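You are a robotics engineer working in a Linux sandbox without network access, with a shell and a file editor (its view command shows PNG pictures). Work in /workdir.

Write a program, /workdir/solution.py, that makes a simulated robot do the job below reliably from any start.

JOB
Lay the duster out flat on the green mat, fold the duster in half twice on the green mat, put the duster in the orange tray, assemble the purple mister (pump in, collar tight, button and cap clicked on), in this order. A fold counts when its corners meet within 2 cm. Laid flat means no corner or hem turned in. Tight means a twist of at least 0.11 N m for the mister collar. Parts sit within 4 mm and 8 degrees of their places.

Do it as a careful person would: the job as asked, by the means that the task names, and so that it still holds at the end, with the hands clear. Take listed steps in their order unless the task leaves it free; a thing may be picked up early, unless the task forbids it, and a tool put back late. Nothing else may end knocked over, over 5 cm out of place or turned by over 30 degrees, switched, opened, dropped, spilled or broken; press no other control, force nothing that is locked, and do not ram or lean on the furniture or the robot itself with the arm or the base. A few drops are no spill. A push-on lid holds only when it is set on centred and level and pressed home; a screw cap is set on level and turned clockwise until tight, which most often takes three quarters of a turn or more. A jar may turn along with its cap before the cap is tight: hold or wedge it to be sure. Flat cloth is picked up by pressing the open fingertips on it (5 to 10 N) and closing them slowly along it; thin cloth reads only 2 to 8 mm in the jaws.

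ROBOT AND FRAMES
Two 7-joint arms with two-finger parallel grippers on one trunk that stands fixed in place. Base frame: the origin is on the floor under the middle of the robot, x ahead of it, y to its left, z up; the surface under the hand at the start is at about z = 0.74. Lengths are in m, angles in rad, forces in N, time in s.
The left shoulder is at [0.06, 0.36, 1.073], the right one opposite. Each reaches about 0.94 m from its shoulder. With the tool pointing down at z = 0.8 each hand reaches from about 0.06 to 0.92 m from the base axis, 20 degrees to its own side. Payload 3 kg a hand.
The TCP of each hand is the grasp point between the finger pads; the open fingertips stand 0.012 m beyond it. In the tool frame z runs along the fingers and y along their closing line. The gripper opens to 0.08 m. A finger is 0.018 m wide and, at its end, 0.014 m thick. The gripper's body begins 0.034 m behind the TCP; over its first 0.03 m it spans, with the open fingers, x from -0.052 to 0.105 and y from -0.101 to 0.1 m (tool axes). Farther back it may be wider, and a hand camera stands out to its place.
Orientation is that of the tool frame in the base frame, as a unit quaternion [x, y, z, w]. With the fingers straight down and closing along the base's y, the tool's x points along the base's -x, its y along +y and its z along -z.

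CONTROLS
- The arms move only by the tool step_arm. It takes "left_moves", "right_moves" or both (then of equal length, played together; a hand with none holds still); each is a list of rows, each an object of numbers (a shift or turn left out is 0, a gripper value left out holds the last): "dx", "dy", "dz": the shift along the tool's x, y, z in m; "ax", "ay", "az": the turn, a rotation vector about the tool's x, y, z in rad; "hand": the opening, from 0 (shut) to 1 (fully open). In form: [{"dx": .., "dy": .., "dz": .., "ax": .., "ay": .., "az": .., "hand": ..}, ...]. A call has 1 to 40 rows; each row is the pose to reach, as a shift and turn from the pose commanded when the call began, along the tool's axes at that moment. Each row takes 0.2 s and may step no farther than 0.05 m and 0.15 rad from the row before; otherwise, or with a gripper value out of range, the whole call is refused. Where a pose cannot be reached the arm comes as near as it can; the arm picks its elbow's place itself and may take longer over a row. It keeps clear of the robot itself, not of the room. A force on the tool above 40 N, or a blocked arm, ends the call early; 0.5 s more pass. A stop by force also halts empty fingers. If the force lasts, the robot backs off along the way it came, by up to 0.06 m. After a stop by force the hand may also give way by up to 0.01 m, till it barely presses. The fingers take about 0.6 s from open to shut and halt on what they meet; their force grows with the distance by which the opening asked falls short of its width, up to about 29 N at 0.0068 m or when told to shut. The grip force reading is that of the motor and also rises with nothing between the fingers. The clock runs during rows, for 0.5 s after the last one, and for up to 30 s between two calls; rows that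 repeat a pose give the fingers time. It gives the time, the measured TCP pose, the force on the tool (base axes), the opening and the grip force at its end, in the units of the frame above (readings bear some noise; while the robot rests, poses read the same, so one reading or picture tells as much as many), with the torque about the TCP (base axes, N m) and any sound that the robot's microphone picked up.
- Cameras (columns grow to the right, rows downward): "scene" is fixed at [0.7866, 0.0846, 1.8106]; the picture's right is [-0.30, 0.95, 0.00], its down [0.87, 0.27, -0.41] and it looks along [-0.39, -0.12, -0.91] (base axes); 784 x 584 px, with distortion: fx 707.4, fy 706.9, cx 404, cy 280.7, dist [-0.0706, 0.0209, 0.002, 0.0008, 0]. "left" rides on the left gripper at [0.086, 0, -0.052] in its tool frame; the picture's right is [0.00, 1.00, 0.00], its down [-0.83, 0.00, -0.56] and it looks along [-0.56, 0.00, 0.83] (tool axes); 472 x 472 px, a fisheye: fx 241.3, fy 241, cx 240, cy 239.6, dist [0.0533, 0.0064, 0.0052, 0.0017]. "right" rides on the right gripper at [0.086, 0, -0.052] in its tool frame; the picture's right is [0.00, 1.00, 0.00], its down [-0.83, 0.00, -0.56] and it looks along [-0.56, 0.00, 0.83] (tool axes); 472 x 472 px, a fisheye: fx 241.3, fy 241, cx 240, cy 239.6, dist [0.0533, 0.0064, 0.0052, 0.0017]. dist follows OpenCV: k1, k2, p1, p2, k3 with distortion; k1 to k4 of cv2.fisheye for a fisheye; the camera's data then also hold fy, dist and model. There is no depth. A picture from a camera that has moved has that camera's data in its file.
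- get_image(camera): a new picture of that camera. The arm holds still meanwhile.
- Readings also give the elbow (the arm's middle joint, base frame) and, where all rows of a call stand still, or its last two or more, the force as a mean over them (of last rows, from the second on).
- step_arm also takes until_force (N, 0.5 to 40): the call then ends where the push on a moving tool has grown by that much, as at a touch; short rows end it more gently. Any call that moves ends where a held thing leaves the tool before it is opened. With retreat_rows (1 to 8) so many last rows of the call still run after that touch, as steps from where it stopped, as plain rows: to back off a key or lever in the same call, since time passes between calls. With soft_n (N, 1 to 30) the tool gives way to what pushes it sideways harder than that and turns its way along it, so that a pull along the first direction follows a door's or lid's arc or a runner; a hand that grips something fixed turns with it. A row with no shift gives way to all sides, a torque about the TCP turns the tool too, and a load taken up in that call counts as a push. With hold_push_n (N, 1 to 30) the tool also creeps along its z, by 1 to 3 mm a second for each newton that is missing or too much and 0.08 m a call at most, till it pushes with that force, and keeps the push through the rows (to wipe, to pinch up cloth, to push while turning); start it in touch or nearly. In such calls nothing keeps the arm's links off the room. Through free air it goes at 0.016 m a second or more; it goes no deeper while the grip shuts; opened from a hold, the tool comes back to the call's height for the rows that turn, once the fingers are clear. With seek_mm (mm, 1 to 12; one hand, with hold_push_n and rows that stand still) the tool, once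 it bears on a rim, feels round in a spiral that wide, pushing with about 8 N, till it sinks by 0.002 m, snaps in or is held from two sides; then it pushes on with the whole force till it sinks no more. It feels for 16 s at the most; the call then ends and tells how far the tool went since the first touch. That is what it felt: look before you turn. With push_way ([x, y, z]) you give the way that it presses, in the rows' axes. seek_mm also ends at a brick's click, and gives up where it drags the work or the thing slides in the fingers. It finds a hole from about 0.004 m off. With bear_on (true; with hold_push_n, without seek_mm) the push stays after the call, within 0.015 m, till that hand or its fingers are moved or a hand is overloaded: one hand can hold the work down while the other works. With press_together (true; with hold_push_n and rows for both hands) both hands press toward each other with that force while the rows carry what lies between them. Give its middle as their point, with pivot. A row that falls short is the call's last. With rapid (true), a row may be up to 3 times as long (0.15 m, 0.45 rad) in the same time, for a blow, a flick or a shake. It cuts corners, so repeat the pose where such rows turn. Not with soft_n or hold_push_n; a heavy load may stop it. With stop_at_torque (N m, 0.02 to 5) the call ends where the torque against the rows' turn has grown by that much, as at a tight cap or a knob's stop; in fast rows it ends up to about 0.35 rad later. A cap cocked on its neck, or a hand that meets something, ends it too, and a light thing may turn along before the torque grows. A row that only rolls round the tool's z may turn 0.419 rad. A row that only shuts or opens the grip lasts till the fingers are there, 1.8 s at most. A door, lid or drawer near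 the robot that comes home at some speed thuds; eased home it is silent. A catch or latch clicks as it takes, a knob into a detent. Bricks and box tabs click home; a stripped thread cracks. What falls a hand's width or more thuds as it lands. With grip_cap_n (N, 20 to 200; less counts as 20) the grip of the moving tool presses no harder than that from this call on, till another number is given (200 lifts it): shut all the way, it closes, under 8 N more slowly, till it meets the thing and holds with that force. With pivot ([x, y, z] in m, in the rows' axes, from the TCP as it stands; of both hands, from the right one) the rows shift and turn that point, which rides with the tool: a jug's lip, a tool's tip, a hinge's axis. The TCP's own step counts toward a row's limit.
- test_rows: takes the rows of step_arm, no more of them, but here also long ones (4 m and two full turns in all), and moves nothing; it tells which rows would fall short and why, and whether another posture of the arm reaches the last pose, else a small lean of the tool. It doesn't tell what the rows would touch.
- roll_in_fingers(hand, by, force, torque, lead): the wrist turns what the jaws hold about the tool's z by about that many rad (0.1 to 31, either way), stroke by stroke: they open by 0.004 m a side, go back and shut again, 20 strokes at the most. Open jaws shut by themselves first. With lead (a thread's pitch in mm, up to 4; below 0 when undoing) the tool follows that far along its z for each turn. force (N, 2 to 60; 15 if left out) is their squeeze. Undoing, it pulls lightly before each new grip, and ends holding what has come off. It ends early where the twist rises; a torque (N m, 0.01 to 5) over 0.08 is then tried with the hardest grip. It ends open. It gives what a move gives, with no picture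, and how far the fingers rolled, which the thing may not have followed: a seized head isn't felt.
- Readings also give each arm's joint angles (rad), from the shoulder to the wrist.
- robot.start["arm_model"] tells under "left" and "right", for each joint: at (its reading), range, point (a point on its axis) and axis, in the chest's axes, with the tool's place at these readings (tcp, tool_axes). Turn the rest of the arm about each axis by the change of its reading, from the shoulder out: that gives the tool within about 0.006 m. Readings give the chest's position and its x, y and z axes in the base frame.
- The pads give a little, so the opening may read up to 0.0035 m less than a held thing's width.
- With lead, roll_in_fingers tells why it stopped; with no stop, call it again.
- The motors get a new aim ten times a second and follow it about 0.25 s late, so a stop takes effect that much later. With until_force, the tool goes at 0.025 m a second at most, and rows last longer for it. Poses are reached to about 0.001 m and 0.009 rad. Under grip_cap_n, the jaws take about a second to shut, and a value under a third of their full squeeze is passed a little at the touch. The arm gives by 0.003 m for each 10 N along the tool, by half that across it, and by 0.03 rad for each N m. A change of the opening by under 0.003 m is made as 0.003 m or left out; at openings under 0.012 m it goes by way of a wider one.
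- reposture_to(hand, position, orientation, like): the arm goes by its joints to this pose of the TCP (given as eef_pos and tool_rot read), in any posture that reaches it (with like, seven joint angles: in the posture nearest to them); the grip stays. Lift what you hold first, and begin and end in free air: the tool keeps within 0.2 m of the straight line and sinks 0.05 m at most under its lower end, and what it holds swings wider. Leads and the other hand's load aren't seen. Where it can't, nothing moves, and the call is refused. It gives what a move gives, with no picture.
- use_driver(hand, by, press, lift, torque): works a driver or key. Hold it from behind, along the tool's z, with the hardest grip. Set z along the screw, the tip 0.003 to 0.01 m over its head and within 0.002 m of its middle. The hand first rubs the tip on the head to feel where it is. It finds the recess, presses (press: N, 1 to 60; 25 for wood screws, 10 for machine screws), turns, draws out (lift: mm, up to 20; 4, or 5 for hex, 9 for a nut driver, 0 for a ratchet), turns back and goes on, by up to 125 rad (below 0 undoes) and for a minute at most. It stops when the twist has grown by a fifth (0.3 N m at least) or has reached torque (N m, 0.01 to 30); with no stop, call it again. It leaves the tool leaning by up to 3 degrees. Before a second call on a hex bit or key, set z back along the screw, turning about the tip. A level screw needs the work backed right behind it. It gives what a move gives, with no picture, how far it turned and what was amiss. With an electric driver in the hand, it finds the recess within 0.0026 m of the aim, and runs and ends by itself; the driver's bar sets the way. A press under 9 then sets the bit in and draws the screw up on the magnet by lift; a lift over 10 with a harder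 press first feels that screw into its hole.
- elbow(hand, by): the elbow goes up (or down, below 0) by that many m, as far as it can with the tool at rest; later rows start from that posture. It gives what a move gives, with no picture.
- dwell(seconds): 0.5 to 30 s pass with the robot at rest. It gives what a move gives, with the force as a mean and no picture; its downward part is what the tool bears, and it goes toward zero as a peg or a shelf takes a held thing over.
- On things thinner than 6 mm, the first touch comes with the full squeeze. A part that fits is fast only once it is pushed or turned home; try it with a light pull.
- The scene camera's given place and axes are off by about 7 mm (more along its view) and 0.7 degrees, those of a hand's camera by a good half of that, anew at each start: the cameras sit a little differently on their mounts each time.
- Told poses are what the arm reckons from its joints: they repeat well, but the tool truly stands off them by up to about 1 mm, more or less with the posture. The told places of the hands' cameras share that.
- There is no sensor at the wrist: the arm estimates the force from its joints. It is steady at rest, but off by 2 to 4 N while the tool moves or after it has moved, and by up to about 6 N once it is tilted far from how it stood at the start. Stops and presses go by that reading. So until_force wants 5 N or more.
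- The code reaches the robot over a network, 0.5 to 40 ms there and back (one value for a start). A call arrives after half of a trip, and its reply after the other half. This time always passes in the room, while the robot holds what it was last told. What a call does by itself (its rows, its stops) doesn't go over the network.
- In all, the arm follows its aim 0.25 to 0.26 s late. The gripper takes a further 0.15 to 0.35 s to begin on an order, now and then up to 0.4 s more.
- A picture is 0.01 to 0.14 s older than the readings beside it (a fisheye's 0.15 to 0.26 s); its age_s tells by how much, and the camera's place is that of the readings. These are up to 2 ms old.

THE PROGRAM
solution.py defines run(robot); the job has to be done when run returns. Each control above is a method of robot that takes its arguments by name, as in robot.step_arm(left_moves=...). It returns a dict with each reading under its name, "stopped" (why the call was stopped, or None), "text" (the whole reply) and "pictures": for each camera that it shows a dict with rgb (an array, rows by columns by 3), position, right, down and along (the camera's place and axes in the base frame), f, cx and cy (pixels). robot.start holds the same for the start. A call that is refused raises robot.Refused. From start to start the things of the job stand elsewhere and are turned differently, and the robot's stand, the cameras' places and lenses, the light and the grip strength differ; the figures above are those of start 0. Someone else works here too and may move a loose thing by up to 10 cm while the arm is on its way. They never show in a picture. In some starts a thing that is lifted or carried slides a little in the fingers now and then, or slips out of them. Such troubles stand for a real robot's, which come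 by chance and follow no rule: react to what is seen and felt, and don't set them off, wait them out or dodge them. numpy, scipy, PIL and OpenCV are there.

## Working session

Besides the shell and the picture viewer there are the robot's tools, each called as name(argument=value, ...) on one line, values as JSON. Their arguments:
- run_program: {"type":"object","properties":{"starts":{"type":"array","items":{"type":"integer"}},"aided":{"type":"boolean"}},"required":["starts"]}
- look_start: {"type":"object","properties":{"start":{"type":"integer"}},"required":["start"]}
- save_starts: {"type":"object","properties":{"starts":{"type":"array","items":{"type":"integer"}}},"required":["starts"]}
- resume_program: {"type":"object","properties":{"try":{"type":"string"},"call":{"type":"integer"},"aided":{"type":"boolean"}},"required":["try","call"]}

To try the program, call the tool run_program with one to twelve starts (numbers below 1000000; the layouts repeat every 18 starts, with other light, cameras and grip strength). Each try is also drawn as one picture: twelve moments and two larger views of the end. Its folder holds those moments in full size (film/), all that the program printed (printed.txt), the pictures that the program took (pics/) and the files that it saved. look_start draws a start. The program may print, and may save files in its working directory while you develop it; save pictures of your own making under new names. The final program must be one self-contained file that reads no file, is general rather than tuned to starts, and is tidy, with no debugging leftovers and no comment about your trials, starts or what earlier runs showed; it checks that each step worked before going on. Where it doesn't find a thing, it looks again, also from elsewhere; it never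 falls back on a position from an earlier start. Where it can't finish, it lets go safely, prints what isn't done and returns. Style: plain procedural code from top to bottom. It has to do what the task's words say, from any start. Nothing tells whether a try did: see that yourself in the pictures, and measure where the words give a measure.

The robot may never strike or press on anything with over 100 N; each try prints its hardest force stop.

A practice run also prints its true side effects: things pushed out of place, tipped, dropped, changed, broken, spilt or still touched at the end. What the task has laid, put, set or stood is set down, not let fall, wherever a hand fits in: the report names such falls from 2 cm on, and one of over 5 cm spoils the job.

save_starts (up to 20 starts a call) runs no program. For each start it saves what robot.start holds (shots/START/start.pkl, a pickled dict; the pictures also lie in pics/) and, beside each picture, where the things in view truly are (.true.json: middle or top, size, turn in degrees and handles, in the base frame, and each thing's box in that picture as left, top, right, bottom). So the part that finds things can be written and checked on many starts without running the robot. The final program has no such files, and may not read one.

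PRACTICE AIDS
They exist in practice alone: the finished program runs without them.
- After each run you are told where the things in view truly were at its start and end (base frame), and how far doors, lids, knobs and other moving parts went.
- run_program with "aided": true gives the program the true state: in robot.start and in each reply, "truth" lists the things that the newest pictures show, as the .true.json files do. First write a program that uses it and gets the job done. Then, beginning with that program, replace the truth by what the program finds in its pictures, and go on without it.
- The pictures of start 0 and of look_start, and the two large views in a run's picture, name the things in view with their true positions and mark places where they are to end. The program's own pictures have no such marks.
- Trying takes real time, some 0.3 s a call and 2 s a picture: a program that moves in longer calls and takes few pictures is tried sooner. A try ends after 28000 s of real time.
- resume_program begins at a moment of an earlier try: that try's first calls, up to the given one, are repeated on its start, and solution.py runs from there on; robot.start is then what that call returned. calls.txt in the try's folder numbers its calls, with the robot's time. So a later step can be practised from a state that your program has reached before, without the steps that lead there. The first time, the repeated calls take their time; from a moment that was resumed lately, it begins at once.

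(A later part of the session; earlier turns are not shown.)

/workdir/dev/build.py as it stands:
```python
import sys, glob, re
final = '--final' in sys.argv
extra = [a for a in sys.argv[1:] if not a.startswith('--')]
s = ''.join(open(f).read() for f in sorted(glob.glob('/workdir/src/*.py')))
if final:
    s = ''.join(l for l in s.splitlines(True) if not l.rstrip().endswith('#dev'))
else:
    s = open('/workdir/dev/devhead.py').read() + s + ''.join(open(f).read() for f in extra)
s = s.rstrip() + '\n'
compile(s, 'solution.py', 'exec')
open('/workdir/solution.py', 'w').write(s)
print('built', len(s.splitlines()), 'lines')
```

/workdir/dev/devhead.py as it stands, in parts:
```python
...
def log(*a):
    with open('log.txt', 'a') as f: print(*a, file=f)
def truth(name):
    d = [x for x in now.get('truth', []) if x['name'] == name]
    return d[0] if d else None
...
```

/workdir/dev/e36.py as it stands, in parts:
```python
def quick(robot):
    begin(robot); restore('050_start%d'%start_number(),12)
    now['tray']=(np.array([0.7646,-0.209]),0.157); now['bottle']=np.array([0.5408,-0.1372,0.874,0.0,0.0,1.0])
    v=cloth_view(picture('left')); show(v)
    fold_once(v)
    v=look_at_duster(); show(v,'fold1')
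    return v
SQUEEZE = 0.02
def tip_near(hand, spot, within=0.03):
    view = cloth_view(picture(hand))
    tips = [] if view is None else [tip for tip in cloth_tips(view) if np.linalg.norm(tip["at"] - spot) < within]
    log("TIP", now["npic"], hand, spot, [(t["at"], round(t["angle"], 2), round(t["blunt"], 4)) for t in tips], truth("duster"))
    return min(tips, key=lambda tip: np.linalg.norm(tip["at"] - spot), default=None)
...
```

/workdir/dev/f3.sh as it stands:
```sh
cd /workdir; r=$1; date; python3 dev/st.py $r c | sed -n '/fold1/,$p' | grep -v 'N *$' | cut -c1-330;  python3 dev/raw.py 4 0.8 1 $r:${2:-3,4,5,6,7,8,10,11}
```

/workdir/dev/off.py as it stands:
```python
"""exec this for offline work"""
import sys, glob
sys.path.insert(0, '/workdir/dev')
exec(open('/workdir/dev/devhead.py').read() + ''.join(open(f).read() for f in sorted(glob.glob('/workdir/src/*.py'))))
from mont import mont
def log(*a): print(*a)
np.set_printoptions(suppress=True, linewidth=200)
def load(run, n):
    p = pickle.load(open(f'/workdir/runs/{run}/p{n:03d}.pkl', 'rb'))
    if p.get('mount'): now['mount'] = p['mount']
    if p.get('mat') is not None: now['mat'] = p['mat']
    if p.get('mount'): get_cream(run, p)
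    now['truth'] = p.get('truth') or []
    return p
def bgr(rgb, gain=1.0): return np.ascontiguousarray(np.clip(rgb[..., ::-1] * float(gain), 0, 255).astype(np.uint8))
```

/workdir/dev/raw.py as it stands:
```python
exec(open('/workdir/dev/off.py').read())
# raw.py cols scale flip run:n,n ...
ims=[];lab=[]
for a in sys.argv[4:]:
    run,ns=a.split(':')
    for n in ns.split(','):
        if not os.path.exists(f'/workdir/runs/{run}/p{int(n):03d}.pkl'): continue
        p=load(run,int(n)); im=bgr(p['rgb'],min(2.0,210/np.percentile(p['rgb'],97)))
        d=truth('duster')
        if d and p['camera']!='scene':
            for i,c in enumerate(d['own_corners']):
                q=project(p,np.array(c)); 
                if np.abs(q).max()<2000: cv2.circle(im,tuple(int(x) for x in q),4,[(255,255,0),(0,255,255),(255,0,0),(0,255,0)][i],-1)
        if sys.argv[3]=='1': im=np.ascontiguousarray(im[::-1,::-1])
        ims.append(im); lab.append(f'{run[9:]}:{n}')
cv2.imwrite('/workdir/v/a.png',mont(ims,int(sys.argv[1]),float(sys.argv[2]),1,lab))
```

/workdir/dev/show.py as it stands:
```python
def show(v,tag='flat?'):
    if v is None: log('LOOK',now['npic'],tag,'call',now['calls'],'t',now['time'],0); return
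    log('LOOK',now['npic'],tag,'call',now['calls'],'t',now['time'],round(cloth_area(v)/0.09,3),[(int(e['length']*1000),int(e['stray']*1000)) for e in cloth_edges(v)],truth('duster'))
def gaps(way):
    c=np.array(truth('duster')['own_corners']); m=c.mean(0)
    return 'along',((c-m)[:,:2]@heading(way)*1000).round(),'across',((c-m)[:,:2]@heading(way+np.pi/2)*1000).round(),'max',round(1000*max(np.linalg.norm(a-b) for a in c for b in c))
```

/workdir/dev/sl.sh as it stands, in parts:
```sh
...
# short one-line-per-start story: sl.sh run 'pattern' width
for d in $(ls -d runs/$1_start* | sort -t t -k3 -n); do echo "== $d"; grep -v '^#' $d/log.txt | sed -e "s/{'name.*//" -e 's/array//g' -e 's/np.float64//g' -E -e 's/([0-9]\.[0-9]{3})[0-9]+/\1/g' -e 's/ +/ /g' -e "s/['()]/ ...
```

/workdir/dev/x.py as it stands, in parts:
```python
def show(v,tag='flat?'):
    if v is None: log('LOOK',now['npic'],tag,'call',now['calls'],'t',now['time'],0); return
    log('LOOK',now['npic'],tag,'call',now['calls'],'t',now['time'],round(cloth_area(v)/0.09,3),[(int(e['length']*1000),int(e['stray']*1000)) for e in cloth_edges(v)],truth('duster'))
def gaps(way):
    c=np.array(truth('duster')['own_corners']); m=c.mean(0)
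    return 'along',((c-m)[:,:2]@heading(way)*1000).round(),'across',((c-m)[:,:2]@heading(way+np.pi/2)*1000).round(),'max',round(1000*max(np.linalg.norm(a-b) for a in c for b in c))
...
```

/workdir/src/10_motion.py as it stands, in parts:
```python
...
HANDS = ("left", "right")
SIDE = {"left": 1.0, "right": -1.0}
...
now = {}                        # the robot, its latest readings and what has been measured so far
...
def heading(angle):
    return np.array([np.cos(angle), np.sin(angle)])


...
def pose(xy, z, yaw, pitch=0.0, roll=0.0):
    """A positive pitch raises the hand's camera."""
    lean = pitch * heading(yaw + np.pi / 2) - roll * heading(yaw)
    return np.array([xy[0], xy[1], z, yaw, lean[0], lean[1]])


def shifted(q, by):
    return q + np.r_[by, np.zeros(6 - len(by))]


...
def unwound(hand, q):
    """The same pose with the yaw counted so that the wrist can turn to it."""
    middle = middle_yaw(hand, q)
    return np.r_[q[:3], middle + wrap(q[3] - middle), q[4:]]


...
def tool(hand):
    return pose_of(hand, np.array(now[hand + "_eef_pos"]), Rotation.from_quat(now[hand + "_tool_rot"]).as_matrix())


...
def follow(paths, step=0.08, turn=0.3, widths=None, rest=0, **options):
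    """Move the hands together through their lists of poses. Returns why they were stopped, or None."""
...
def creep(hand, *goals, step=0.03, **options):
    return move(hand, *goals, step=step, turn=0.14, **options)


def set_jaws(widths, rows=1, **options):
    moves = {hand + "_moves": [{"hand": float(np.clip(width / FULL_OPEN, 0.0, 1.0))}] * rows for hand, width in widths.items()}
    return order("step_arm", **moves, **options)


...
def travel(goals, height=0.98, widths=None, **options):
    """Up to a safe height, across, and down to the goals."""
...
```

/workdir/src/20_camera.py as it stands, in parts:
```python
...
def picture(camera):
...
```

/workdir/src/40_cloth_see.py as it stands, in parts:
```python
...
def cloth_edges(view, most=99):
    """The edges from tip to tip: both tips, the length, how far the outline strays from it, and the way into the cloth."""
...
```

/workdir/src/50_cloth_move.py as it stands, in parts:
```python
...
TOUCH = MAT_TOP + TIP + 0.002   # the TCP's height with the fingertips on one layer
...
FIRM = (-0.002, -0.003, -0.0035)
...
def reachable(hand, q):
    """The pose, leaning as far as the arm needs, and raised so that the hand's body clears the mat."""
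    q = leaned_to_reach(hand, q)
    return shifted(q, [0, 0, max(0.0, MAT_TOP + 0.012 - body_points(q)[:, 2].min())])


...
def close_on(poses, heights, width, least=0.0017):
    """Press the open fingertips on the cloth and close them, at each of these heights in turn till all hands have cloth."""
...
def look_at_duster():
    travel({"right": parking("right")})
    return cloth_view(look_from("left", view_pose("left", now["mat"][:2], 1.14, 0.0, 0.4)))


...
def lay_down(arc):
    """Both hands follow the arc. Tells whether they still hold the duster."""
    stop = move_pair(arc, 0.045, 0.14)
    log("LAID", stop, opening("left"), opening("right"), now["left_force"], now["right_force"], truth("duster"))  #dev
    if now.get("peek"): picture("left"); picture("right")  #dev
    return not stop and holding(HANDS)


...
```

```bash
cd /workdir; cat dev/st.py; python3 dev/st.py 075_start9 c | cut -c1-330 | tail -50; python3 dev/raw.py 4 0.8 1 075_start9:3,4,5,6,7,8,9,10; ls runs/075_start9 runs/075_start9/film
```

```text
import re,sys
for l in open(f'/workdir/runs/{sys.argv[1]}/log.txt'):
    if l.startswith('#') and '|' not in l: continue
    m=re.search(r"'own_corners': (\[\[.*?\]\])",l)
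    if l.startswith('#'): l=l[:l.index(')')+1]+l[l.index('|'):]
    print(l.split("{'name'")[0].strip()[:170], m.group(1) if m and len(sys.argv)>2 else '')
LOOK 1 flat? call 1 t 230.2 0.975 [(305, 4), (303, 2), (295, 8), (296, 17)] [[0.758, -0.018, 0.744], [0.462, -0.014, 0.744], [0.466, 0.276, 0.744], [0.756, 0.279, 0.749]]
PINCH -0.002 [('left', 0.7572, 0.0024, 6.7), ('right', 0.7573, 0.0024, 3.9)] 
#9 t=244.4 (6s)| stopped in row 4 (left hand): the force on the tool changed by as much as was asked; the commanded pose now lies on the row's line, as far along as the t 
TAUT 0.262 0.2724 [0.7, -2.7, 0.3] [-0.2, 2.7, -0.6] 0.0024 0.0024 
READY None 0.0024 0.0024 [[0.789, 0.093, 0.745], [0.787, 0.092, 0.747], [0.575, 0.297, 0.746], [0.583, 0.304, 0.745]]
LAID None 0.0024 0.0024 [2.1, -0.5, 0.9] [-0.9, 1.2, 0.7] [[0.762, 0.069, 0.748], [0.759, 0.064, 0.748], [0.548, 0.274, 0.744], [0.551, 0.275, 0.749]]
LOOK 2 fold1 call 22 t 264.2 0.52 [(154, 3), (305, 2), (152, 2), (306, 3)] [[0.762, 0.069, 0.748], [0.759, 0.064, 0.748], [0.548, 0.274, 0.744], [0.551, 0.274, 0.749]]
COME None None 
#29 t=275.8 (5s)| stops so far: 1, the hardest at 40 N stopped in row 1 (left hand): the force on the tool passed its limit at 40 N (the readings are from after the stop) 
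#30 t=276.5 (2s)| stops so far: 1, the hardest at 40 N 
PINCH -0.002 [('left', 0.755, 0.0026, 0.2), ('right', 0.7597, 0.003, 0.7)] 
NECK 4 [0.5479 0.2603 0.755 ] [0.4689 0.1646 0.7597] [[0.743, 0.067, 0.748], [0.744, 0.061, 0.749], [0.548, 0.262, 0.753], [0.548, 0.263, 0.759]]
#33 t=277.5 (3s)| stops so far: 1, the hardest at 40 N 
#34 t=280.4 (10s)| stops so far: 1, the hardest at 40 N 
#35 t=281.7 (4s)| stops so far: 1, the hardest at 40 N stopped in row 4 (right hand): the force on the tool changed by as much as was asked; the commanded pose now lies o 
TAUT 0.1284 0.1325 [-0.9, -2.4, -0.6] [0.9, 3.3, 0.1] 0.0026 0.003 
HANGS 5 0.12557255757041272 0.0026 0.003 [[0.494, 0.224, 0.788], [0.5, 0.204, 0.782], [0.489, 0.198, 1.066], [0.491, 0.193, 1.073]]
#37 t=285.1 (10s)| stops so far: 1, the hardest at 40 N 
LAID None 0.0026 0.003 [-1.2, -1.2, -0.7] [0.3, 2.2, -0.2] [[0.557, 0.216, 0.744], [0.54, 0.202, 0.744], [0.685, 0.14, 0.868], [0.687, 0.135, 0.874]]
TIP 8 left [0.54314358 0.19111075] [(array([0.56522151, 0.2136542 ]), 1.99, np.float64(0.003))] [[0.557, 0.216, 0.744], [0.54, 0.202, 0.744], [0.684, 0.14, 0.867], [0.686, 0.135, 0.874]]
WAY -0.6059285038347453 -0.27988111290649664 
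#41 t=288.1 (10s)| stops so far: 1, the hardest at 40 N 
LAID None 0.0026 0.003 [0.7, 0.8, 1.0] [0.3, -0.4, 0.0] [[0.558, 0.216, 0.744], [0.54, 0.203, 0.744], [0.567, 0.199, 0.767], [0.567, 0.194, 0.773]]
SET 10 along [ -7. -15.  10.  13.] across [ 11. -10.   2.  -2.] max 41 [[0.558, 0.216, 0.744], [0.54, 0.203, 0.744], [0.567, 0.199, 0.767], [0.567, 0.194, 0.773]]
#44 t=289.5 (5s)| stops so far: 1, the hardest at 40 N 
#45 t=291.0 (3s)| stops so far: 1, the hardest at 40 N 
#46 t=291.9 (1s)| stops so far: 1, the hardest at 40 N 
#47 t=294.0 (2s)| stops so far: 1, the hardest at 40 N 
#48 t=294.7 (1s)| stops so far: 1, the hardest at 40 N 
#49 t=295.6 (1s)| stops so far: 1, the hardest at 40 N 
#50 t=298.9 (3s)| stops so far: 1, the hardest at 40 N 
#51 t=300.3 (1s)| stops so far: 1, the hardest at 40 N 
LOOK 11 fold2 call 52 t 300.3 0.278 [(150, 8), (161, 3), (154, 1), (157, 10)] [[0.558, 0.216, 0.744], [0.54, 0.204, 0.744], [0.554, 0.202, 0.752], [0.551, 0.204, 0.763]]
RESULT fold2 11 call 52 along [ 3. -9.  5.  1.] across [12. -6. -3. -2.] max 24 
runs/075_start9:
calls.txt
film
film.png
log.txt
moves.pkl
p001.pkl
p002.pkl
p003.pkl
p004.pkl
p005.pkl
p006.pkl
p007.pkl
p008.pkl
p009.pkl
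p010.pkl
p011.pkl
pics
printed.txt
solution.py

runs/075_start9/film:
00_230s.png
01_230s.png
02_243s.png
03_243s.png
04_258s.png
05_258s.png
06_272s.png
07_272s.png
08_288s.png
09_288s.png
10_300s.png
11_300s.png
```

View /workdir/v/a.png

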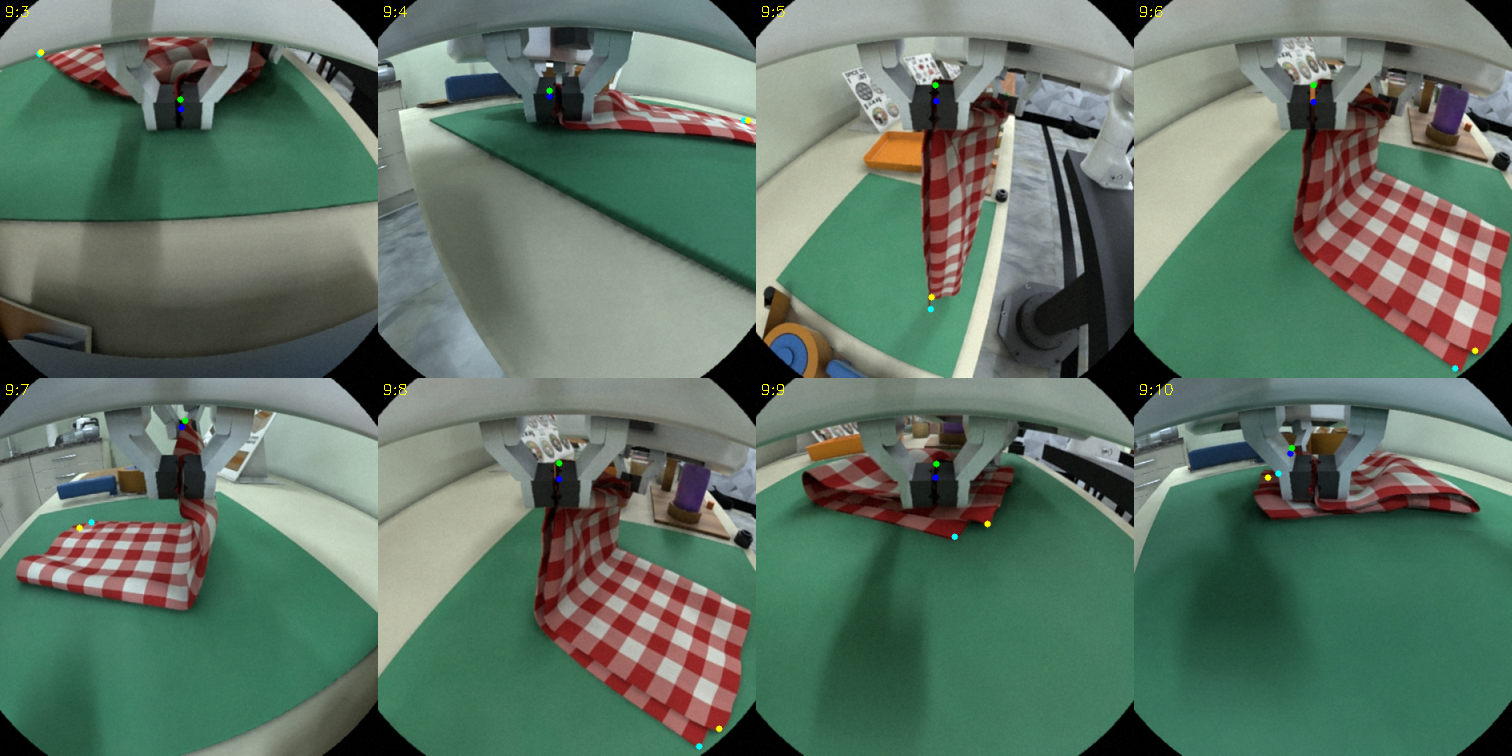

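```bash
cd /workdir
sed -n '1,/^def held_corners/p' dev/e36.py | sed '$d' > dev/e37.py; cat >> dev/e37.py <<'E'
def held_corners(place, z, way, span, trail):
    """The left hand's pose at this place, and the right one's beside it, farther along the cloth in the direction trail."""
    beside = place - span * heading(way + np.pi / 2) + 0.01 * np.cos(trail) * heading(way)
    return {"left": reachable("left", pose(place, z, way - 0.95, -0.2)),
            "right": reachable("right", pose(beside, z + 0.01 * np.sin(trail), way + np.pi / 2, -0.33))}
def fold_again(view):
    edges = sorted(cloth_edges(view, 4), key=lambda edge: np.cos(edge["inward"] + np.pi / 4))
    way, (opened_tip, closed_tip), far = edges[-1]["inward"], edges[-1]["tips"], edges[0]["tips"][1]["at"]
    ahead, aside = heading(way), heading(way + np.pi / 2)
    left = unwound("left", pose(opened_tip["at"] + SQUEEZE * heading(way - np.pi / 4), TOUCH - 0.0005, way - 0.83, 0.02))
    right = unwound("right", pose(closed_tip["at"] + 0.012 * ahead + 0.013 * aside, TOUCH + 0.0015, way + np.pi / 2, -0.46))
    travel({"left": shifted(left, [0, 0, 0.04]), "right": shifted(right, np.r_[-0.1 * aside, 0.03])}, widths={"left": 0.072, "right": 0.036}, rest=1)
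    log("COME", creep("right", shifted(right, [0, 0, 0.02]), shifted(right, [0, 0, 0.01])), creep("left", shifted(left, [0, 0, 0.012])))
    if not close_on({"left": left, "right": right}, FIRM, 0.05):
        return False
    picture("left"); picture("right"); log("NECK", now["npic"], tool("left")[:3], tool("right")[:3], truth("duster"))
    span, start = (tool("left") - tool("right"))[:2] @ aside - 0.003, tool("left")[:2]
    follow({"left": [unwound("left", pose(left[:2] + 0.005 * ahead, TOUCH + 0.025, way - 0.9, -0.15))], "right": [shifted(right, np.r_[0.005 * ahead, 0.012])]}, 0.02, 0.1)
    end = far - 0.012 * ahead - 0.014 * aside
    arc = [held_corners(start + (end - start) * share, TOUCH + up, way, span, trail) for share, up, trail in ((0.1, 0.06, -0.9), (0.3, 0.11, -1.4), (0.5, 0.13, -1.6), (0.62, 0.125, -1.9))]
    if not lay_down(arc):
        return False
    tip = tip_near("left", far, 0.03)
    if tip is not None:
        end = tip["at"] - 0.012 * ahead - 0.014 * aside
    arc = [held_corners(start + (end - start) * share, TOUCH + up, way, span, trail) for share, up, trail in ((0.75, 0.1, -2.2), (0.9, 0.06, -2.6), (1.0, 0.022, -3.0))]
    if not lay_down(arc):
        return False
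    log("SET", now["npic"], *gaps(way), truth("duster"))
    set_jaws({"left": 0.04, "right": 0.04}, 2)
    picture("left"); picture("right"); log("OPEN", now["npic"], *gaps(way), truth("duster"))
    follow({hand: [shifted(tool(hand), np.r_[0.005 * ahead, -0.006]), shifted(tool(hand), np.r_[0.05 * heading(way + 0.5 * (hand == "left")), -0.008])] for hand in HANDS}, 0.015, 0.14)
    picture("left"); picture("right"); log("SWEPT", now["npic"], *gaps(way), truth("duster"))
    follow({hand: [shifted(tool(hand), [0, 0, 0.05]), shifted(tool(hand), np.r_[SIDE[hand] * 0.06 * aside, 0.1])] for hand in HANDS}, 0.04, 0.14)
    return True
def run(robot):
    v=quick(robot); now['peek']=1
    if not fold_again(v):
        log('RESULT MISS fold2'); picture('left'); return
    v=look_at_duster(); show(v,'fold2')
    log('RESULT fold2',now['npic'],'call',now['calls'],*gaps(-np.pi/4))
E
cat dev/show.py dev/mh.py dev/e37.py > dev/x.py; python3 dev/build.py dev/x.py
```

```text
built 1899 lines
```

resume_program(try="050_start9", call=153, aided=true)

```text
start 9: the program ran to its end; ended at 299 s after 53 calls; force stops 0; side effects: none; picture: runs/076_start9/film.png
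truly, at the start (base frame, m): duster middle [0.632, 0.084, 0.76], its own corners [[0.596, 0.028, 0.744], [0.551, 0.072, 0.774], [0.686, 0.109, 0.744], [0.741, 0.04, 0.744]], 24% lying open; green mat top [0.625, 0.118, 0.743], turned 90.0 degrees; duster tray top [0.766, -0.209, 0.744], turned -81.0 degrees; mister pump middle [0.559, -0.285, 0.817], turned -90.0 degrees; mister collar middle [0.422, -0.099, 0.752], turned 136.0 degrees; spray button middle [0.459, -0.221, 0.756], turned 178.0 degrees; mister cap middle [0.508, -0.305, 0.762], turned -110.0 degrees; salt pot middle [0.555, -0.375, 0.767], turned 90.0 degrees; turmeric pot middle [0.475, -0.375, 0.767], turned 90.0 degrees; coriander pot middle [0.635, -0.375, 0.767], turned 90.0 degrees; pepper pot middle [0.555, -0.457, 0.767], turned 90.0 degrees; cardamom pot middle [0.475, -0.457, 0.767], turned 90.0 degrees; mister bottle middle [0.54, -0.138, 0.81], turned -90.0 degrees; chilli pot middle [0.635, -0.457, 0.767], turned 90.0 degrees; mister board middle [0.525, -0.2, 0.786], turned -90.0 degrees; cumin pot middle [0.715, -0.375, 0.767], turned 90.0 degrees
truly, at the end (base frame, m): duster middle [0.674, 0.044, 0.749], its own corners [[0.747, 0.073, 0.746], [0.748, 0.065, 0.745], [0.751, 0.05, 0.769], [0.755, 0.041, 0.785]], 26% lying open; green mat top [0.625, 0.118, 0.743], turned 90.0 degrees; duster tray top [0.766, -0.209, 0.744], turned -81.0 degrees; mister pump middle [0.559, -0.285, 0.817], turned -90.0 degrees; mister collar middle [0.422, -0.099, 0.752], turned 136.0 degrees; spray button middle [0.459, -0.221, 0.756], turned 178.0 degrees; mister cap middle [0.508, -0.305, 0.762], turned -110.0 degrees; turmeric pot middle [0.475, -0.375, 0.767], turned 90.0 degrees; mister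 bottle middle [0.54, -0.138, 0.81], turned -90.0 degrees; salt pot middle [0.555, -0.375, 0.767], turned 90.0 degrees; cardamom pot middle [0.475, -0.457, 0.767], turned 90.0 degrees; mister board middle [0.525, -0.2, 0.786], turned -90.0 degrees; pepper pot middle [0.555, -0.457, 0.767], turned 90.0 degrees; coriander pot middle [0.635, -0.375, 0.767], turned 90.0 degrees; blue tape gun middle [0.618, 0.384, 0.769], turned 0.0 degrees; chilli pot middle [0.635, -0.457, 0.767], turned 90.0 degrees
truly, parts that move: brown carton right wall turns from 90 (shut) to 0 (open) degrees: 2 at the start, 2 to 2 on the way, 2 at the end; brown carton right top flap turns from 90 (shut) to 0 (open) degrees: -0 at the start, -0 to -0 on the way, -0 at the end; brown carton right bottom flap turns from 90 (shut) to 0 (open) degrees: -0 at the start, -0 to -0 on the way, -0 at the end; brown carton back wall turns from 90 (shut) to 0 (open) degrees: 178 at the start, 178 to 178 on the way, 178 at the end; brown carton back bottom flap turns from 90 (shut) to 0 (open) degrees: 0 at the start, 0 to 0 on the way, 0 at the end; brown carton back top flap turns from 90 (shut) to 0 (open) degrees: 0 at the start, 0 to 0 on the way, 0 at the end
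```

```bash
cd /workdir; sed -i "s/grep -v 'N \*\$'/grep -v 'N *\$' | grep -v '^#.*stops so far: [0-9]*, the hardest at 40 N *\$'/" dev/f3.sh; bash dev/f3.sh 076_start9 3,4,5,6,8,9,10,11,12,13,14
```

```text
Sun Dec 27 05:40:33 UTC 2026
LOOK 2 fold1 call 22 t 267.3 0.521 [(154, 2), (305, 2), (151, 4), (305, 2)] [[0.761, 0.068, 0.75], [0.758, 0.067, 0.748], [0.545, 0.274, 0.744], [0.551, 0.275, 0.749]]
COME None None 
PINCH -0.002 [('left', 0.7557, 0.0027, 1.3), ('right', 0.7601, 0.0037, 5.0)] 
NECK 4 [0.5468 0.2605 0.7557] [0.4596 0.176  0.7601] [[0.745, 0.076, 0.745], [0.746, 0.065, 0.749], [0.547, 0.265, 0.748], [0.547, 0.266, 0.759]]
LAID None 0.0027 0.0024 [-3.0, -0.5, -0.8] [-0.1, 1.8, -0.6] [[0.745, 0.076, 0.745], [0.746, 0.065, 0.749], [0.671, 0.142, 0.874], [0.672, 0.143, 0.885]]
TIP 7 left [0.76495585 0.06624751] [(array([0.75833683, 0.06443798]), 1.55, np.float64(0.0094))] [[0.745, 0.076, 0.745], [0.746, 0.065, 0.749], [0.671, 0.142, 0.873], [0.672, 0.143, 0.885]]
LAID None 0.0027 0.0024 [-2.6, 0.0, 0.6] [1.7, 0.7, -0.2] [[0.747, 0.073, 0.747], [0.746, 0.064, 0.749], [0.741, 0.066, 0.771], [0.742, 0.068, 0.783]]
SET 9 along [-2.  4. -1. -2.] across [ 6. -1. -3. -1.] max 37 [[0.747, 0.073, 0.747], [0.746, 0.064, 0.749], [0.741, 0.066, 0.771], [0.742, 0.068, 0.783]]
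OPEN 11 along [-5.  1.  0.  4.] across [ 6.  1. -7. -1.] max 32 [[0.747, 0.073, 0.746], [0.748, 0.065, 0.745], [0.742, 0.06, 0.757], [0.749, 0.061, 0.776]]
SWEPT 13 along [-17. -10.   7.  20.] across [  7.   2.  -0. -10.] max 57 [[0.747, 0.073, 0.746], [0.748, 0.065, 0.745], [0.758, 0.051, 0.759], [0.761, 0.035, 0.786]]
LOOK 14 fold2 call 53 t 299.2 0.267 [(150, 3), (148, 6), (157, 4), (156, 2)] [[0.747, 0.073, 0.746], [0.748, 0.065, 0.745], [0.751, 0.05, 0.769], [0.755, 0.041, 0.785]]
RESULT fold2 14 call 53 along [-13.  -7.   6.  15.] across [ 9.  4. -5. -8.] max 51 
```

View /workdir/v/a.png

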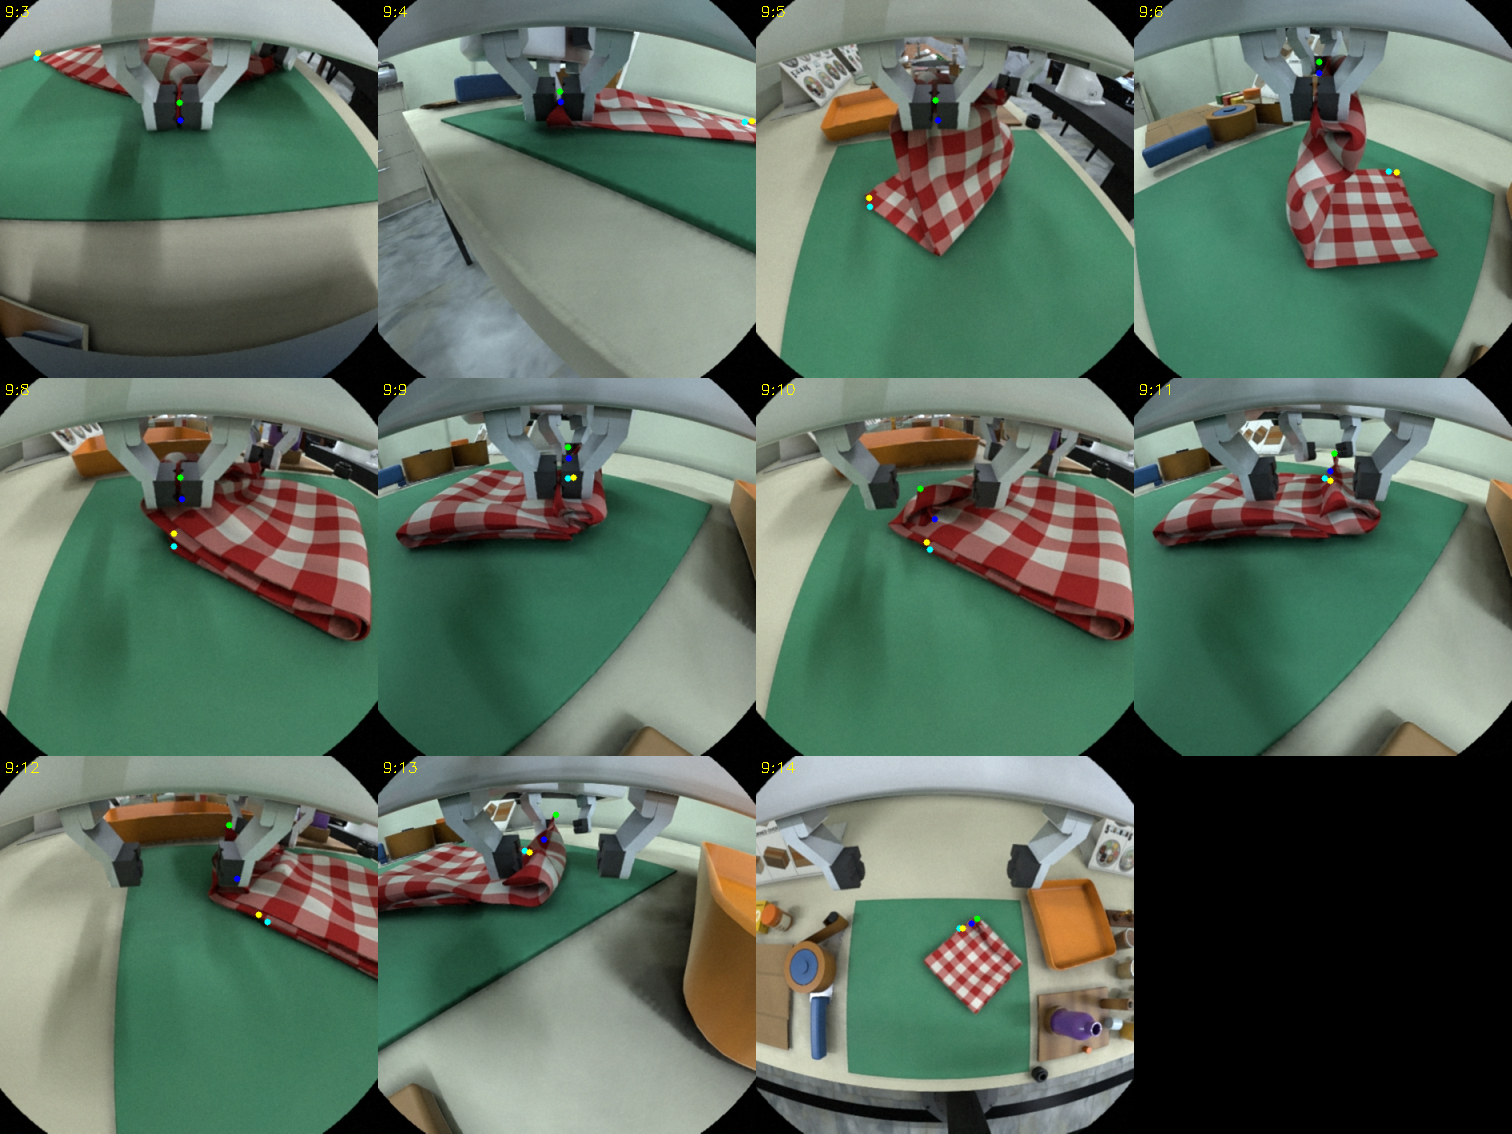

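```bash
cd /workdir; for f in 31 32 33 34 35; do echo "== e$f"; grep -v '^ *log\|^def quick\|begin(robot)\|now\[.tray' dev/e$f.py | cut -c1-210 | head -48; done | head -150
```

```text
== e31
def run(robot):
    make_way_for('right')
    v=look_at_duster(); show(v)
    if cloth_area(v)>0.06:
        if not fold_once(v):
        v=look_at_duster(); show(v,'fold1'); c=np.array(truth('duster')['own_corners'])
        d=np.linalg.norm(c[:,None]-c,axis=2)+np.eye(4)
    if cloth_area(v)>0.035:
        if not fold_again(v):
        v=look_at_duster(); show(v,'fold2')
    now['peek']=1
    if not draw_into_tray(v): log('RESULT MISS carry')
    t=truth('duster tray')['top']
    p=look_from('right',view_pose('right',t,1.0,0.0,0.4,0.03)); log('RESULT tray',now['npic'],*gaps(0),truth('duster'))
== e32
    v=cloth_view(picture('left')); show(v)
    fold_once(v)
    v=look_at_duster(); show(v,'fold1')
    return v
def run(robot):
    view=quick(robot)
    left, right, across = middle_line(view, -np.pi / 4)
    ridge = pinch_pose("left", left - 0.018 * across, [bearing(-across)], (-0.55,))
    fold = pinch_pose("right", right + 0.012 * across, [bearing(across)], (-0.33,))
    travel({"left": shifted(ridge, np.r_[0.04 * across, 0.035]), "right": shifted(fold, [0, 0, 0.06])}, widths={"left": 0.08})
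    picture('left')
    pinch({"right": fold}, FIRM, 0.045)
    for h in (0.04,0.072,0.09,0.105,0.12,0.135):
        creep("right", shifted(fold, [0, 0, h]),rest=2); picture('left'); log('TENT',h,now['npic'],opening('right'),truth('duster'))
    picture('right')
    for h in (0.1,0.07):
        creep("right", shifted(fold, [0, 0, h]),rest=2); picture('left'); log('TENT',h,now['npic'],opening('right'),truth('duster'))
== e33
    v=cloth_view(picture('left')); show(v)
    fold_once(v)
    v=look_at_duster(); show(v,'fold1')
    return v
def run(robot):
    view=quick(robot)
    left, right, across = middle_line(view, -np.pi / 4)
    ridge = pinch_pose("left", left - 0.018 * across, [bearing(-across)], (-0.55,))
    fold = pinch_pose("right", right + 0.012 * across, [bearing(across)], (-0.33,))
    travel({"left": shifted(ridge, np.r_[0.04 * across, 0.035]), "right": shifted(fold, [0, 0, 0.06])}, widths={"left": 0.08})
    picture('left')
    pinch({"right": fold}, FIRM, 0.045)
    o=fold[:2]; yaw=fold[3]
    for h,pitch,fw in ((0.06,-0.33,0),(0.06,-0.05,0),(0.06,0.25,0),(0.08,0.25,0),(0.08,0.25,-0.02),(0.08,-0.33,-0.02)):
        creep("right", pose(o+fw*across,fold[2]+h,yaw,pitch),rest=2); picture('left'); log('TENT',h,now['npic'],opening('right'),truth('duster'))
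== e34
    v=cloth_view(picture('left')); show(v)
    fold_once(v)
    v=look_at_duster(); show(v,'fold1')
    return v
def run(robot):
    v=quick(robot); now['peek']=1
    if not fold_again(v):
    v=look_at_duster(); show(v,'fold2')
    if cloth_area(v)>0.03 or gaps(0)[-1]>22: return
    if not draw_into_tray(v): log('RESULT MISS carry')
    p=look_from('right',view_pose('right',t,1.0,0.0,0.4,0.03)); log('RESULT tray',now['npic'],*gaps(0),truth('duster'))
== e35
    v=cloth_view(picture('left')); show(v)
    fold_once(v)
    v=look_at_duster(); show(v,'fold1')
    return v
def edge_before(hand, spot, outward):
    """Where the outline passes this spot, as the hand over it sees it."""
    view = cloth_view(picture(hand))
    if view is None:
        return spot
    places = cell_places(view)[view["mask"]] - spot
    aside = places @ [-outward[1], outward[0]]
    reach = [(places[np.abs(aside - side) < 0.005] @ outward).max(initial=-0.02) for side in (-0.029, 0.029)]
    return spot + np.clip(np.mean(reach), -0.015, 0.015) * outward
def fold_again(view):
    left, right, across = middle_line(view, -np.pi / 4)
    along = heading(bearing(across) + np.pi / 2)
    q = pinch_pose("left", left - 0.012 * across, [bearing(-across)], (0.0,))
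    travel({"left": shifted(q, [0, 0, 0.03])}, widths={"left": 0.0}, rest=1)
    creep("left", shifted(q, [0, 0, 0.01]))
    press_along({"left": shifted(q, [0, 0, 0.001])}, 0.005)
    f0 = now['left_force']
    press_along({"left": shifted(q, np.r_[-0.027 * across, 0.001])}, 0.008)
    creep("left", shifted(tool("left"), [0, 0, 0.02]), shifted(q, [0, 0, 0.04]), width=0.045, rest=2)
    spot = edge_before("left", left, across) - 0.004 * across
    q = shifted(pinch_pose("left", spot, [bearing(-across)], (0.12,)), [0, 0, -0.001])
    creep("left", shifted(q, [0, 0, 0.02]), shifted(q, [0, 0, 0.012]))
    if not close_on({"left": q}, FIRM, 0.045):
        return False
    picture("left"); log("NECK", now["npic"], *gaps(bearing(along)), truth("duster"))
    creep("left", pinch_pose("left", spot, [bearing(-across)], (-0.33,)) + [0, 0, 0.002, 0, 0, 0])
    fold = pinch_pose("right", right, [bearing(across)], (-0.18,))
    travel({"right": shifted(fold, np.r_[-0.08 * across, 0.06])}, widths={"right": 0.045}, rest=1)
    creep("right", shifted(fold, np.r_[-0.01 * across, 0.04]), rest=2)
    fold = pinch_pose("right", edge_before("right", right, -across) + 0.004 * across, [bearing(across)], (-0.18,))
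    creep("right", shifted(fold, [0, 0, 0.02]), shifted(fold, [0, 0, 0.012]))
    if not close_on({"right": shifted(fold, [0, 0, -0.0005])}, FIRM, 0.045):
        return False
    picture("right"); log("NECK", now["npic"], opening('left'), *gaps(bearing(along)), truth("duster"))
    return hang_and_lay(middle, way, way, (-0.28, -0.22), 4)
def run(robot):
    v=quick(robot); now['peek']=1
    if not fold_again(v):
    v=look_at_duster(); show(v,'fold2')
```

```bash
cd /workdir; for n in $(seq 51 74); do r=$(ls -d runs/0${n}_start* | head -1); echo "$(basename $r): $(grep -h 'RESULT\|HANGS\|SLACK' $r/log.txt | sed "s/{'name.*//" | cut -c1-120 | tr '\n' '|')"; done
```

```text
051_start9: RESULT fold1 5 call 37 [5. 5. 5. 5.] along [ 3. -2. -1. -0.] across [-147. -149.  148.  147.] max 297|RESULT fold2 6 call 62 along [ -7.  38. -20. -11.] across [ 62. -75. -47.  60.] max 144|RESULT tray 10 along [-48.  95.   5. -51.] across [  72. -120.  -26.   73.] max 242 |
052_start14: RESULT MISS fold1|
053_start9: 
054_start9: 
055_start9: RESULT fold2 8 call 52 along [  5. -16.   3.   8.] across [  3. -17.   7.   7.] max 35|RESULT tray 12 along [ -1. -20.   3.  17.] across [ 10. -10.  -0.   1.] max 39 |
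056_start9: HANGS 6 along [  2.  48. -50.   0.] across [ 39. -48. -35.  45.] max 111 |RESULT fold2 9 call 53 along [-18.  54. -28.  -8.] across [ 72. -64. -84.  77.] max 163|
057_start9: RESULT MISS fold2|
058_start9: HANGS 6 along [ 18.  27.  -5. -39.] across [ -3. -13.   1.  15.] max 71 |RESULT MISS fold2|
059_start9: HANGS 5 along [  5.  49. -55.   1.] across [ 41. -59. -28.  45.] max 118 |RESULT fold2 8 call 48 along [-19.  29.  -2.  -9.] across [ 52. -79. -34.  61.] max 145|
060_start9: RESULT MISS fold2|
061_start9: HANGS 9 along [  4.  16.  -6. -14.] across [ -1. -14.   9.   6.] max 42 |RESULT fold2 12 call 57 along [  5. -14.   4.   4.] across [  2. -17.  10.   5.] max 32|
062_start9: RESULT MISS fold2|
063_start9: SLACK 0.004 0.0021 along [ 13.  14. -11. -16.] across [ 6.  4. -5. -4.] max 41 |HANGS 7 along [ 18.  17. -17. -19.] across [ 6.  4. -3. -8.] max 45 |RESULT fold2 10 call 52 along [ 14.   8. -19.  -2.] across [ 6.  7. -6. -6.] max 36|
064_start9: SLACK 0.0038 0.0077 along [ 41.  15. -27. -29.] across [  8.   9.  -5. -11.] max 82 |HANGS 7 along [  7.   9.  -4. -12.] across [ -2.  13.   4. -14.] max 36 |RESULT fold2 10 call 52 along [ 16.   9. -18.  -7.] across [  2.  10.   1. -13.] max 34|
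065_start9: SLACK 0.0018 0.0022 along [ 17.  31. -33. -15.] across [ 21. -42.  -2.  23.] max 79 |HANGS 7 along [  8.  25. -30.  -4.] across [ 20. -41.  -3.  23.] max 71 |RESULT fold2 10 call 52 along [ -3.  23. -14.  -5.] across [  70. -142.   -0.   72.] max 216|
066_start9: SLACK 0.0022 0.0022 along [ 25.  17. -15. -27.] across [ -2.   5.   9. -12.] max 53 |HANGS 8 along [ 19.  25.  -6. -38.] across [ -9.   7.  16. -14.] max 67 |RESULT fold2 11 call 60 along [ 6.  5. -7. -4.] across [-10.   5.  18. -12.] max 31|
067_start9: RESULT MISS fold2|
068_start9: RESULT MISS fold2|
069_start9: SLACK 0.0024 0.0021 along [ 33.  28.  -4. -58.] across [-1. -6. 10. -3.] max 91 |HANGS 8 along [ 24.  22. -10. -36.] across [  3.   6.  12. -21.] max 65 |RESULT fold2 11 call 61 along [15.  2. -8. -9.] across [  7.   8.  10. -25.] max 40|
070_start9: 
071_start9: RESULT MISS fold2|
072_start9: 
073_start9: RESULT MISS fold2|
074_start9: RESULT MISS fold2|
```

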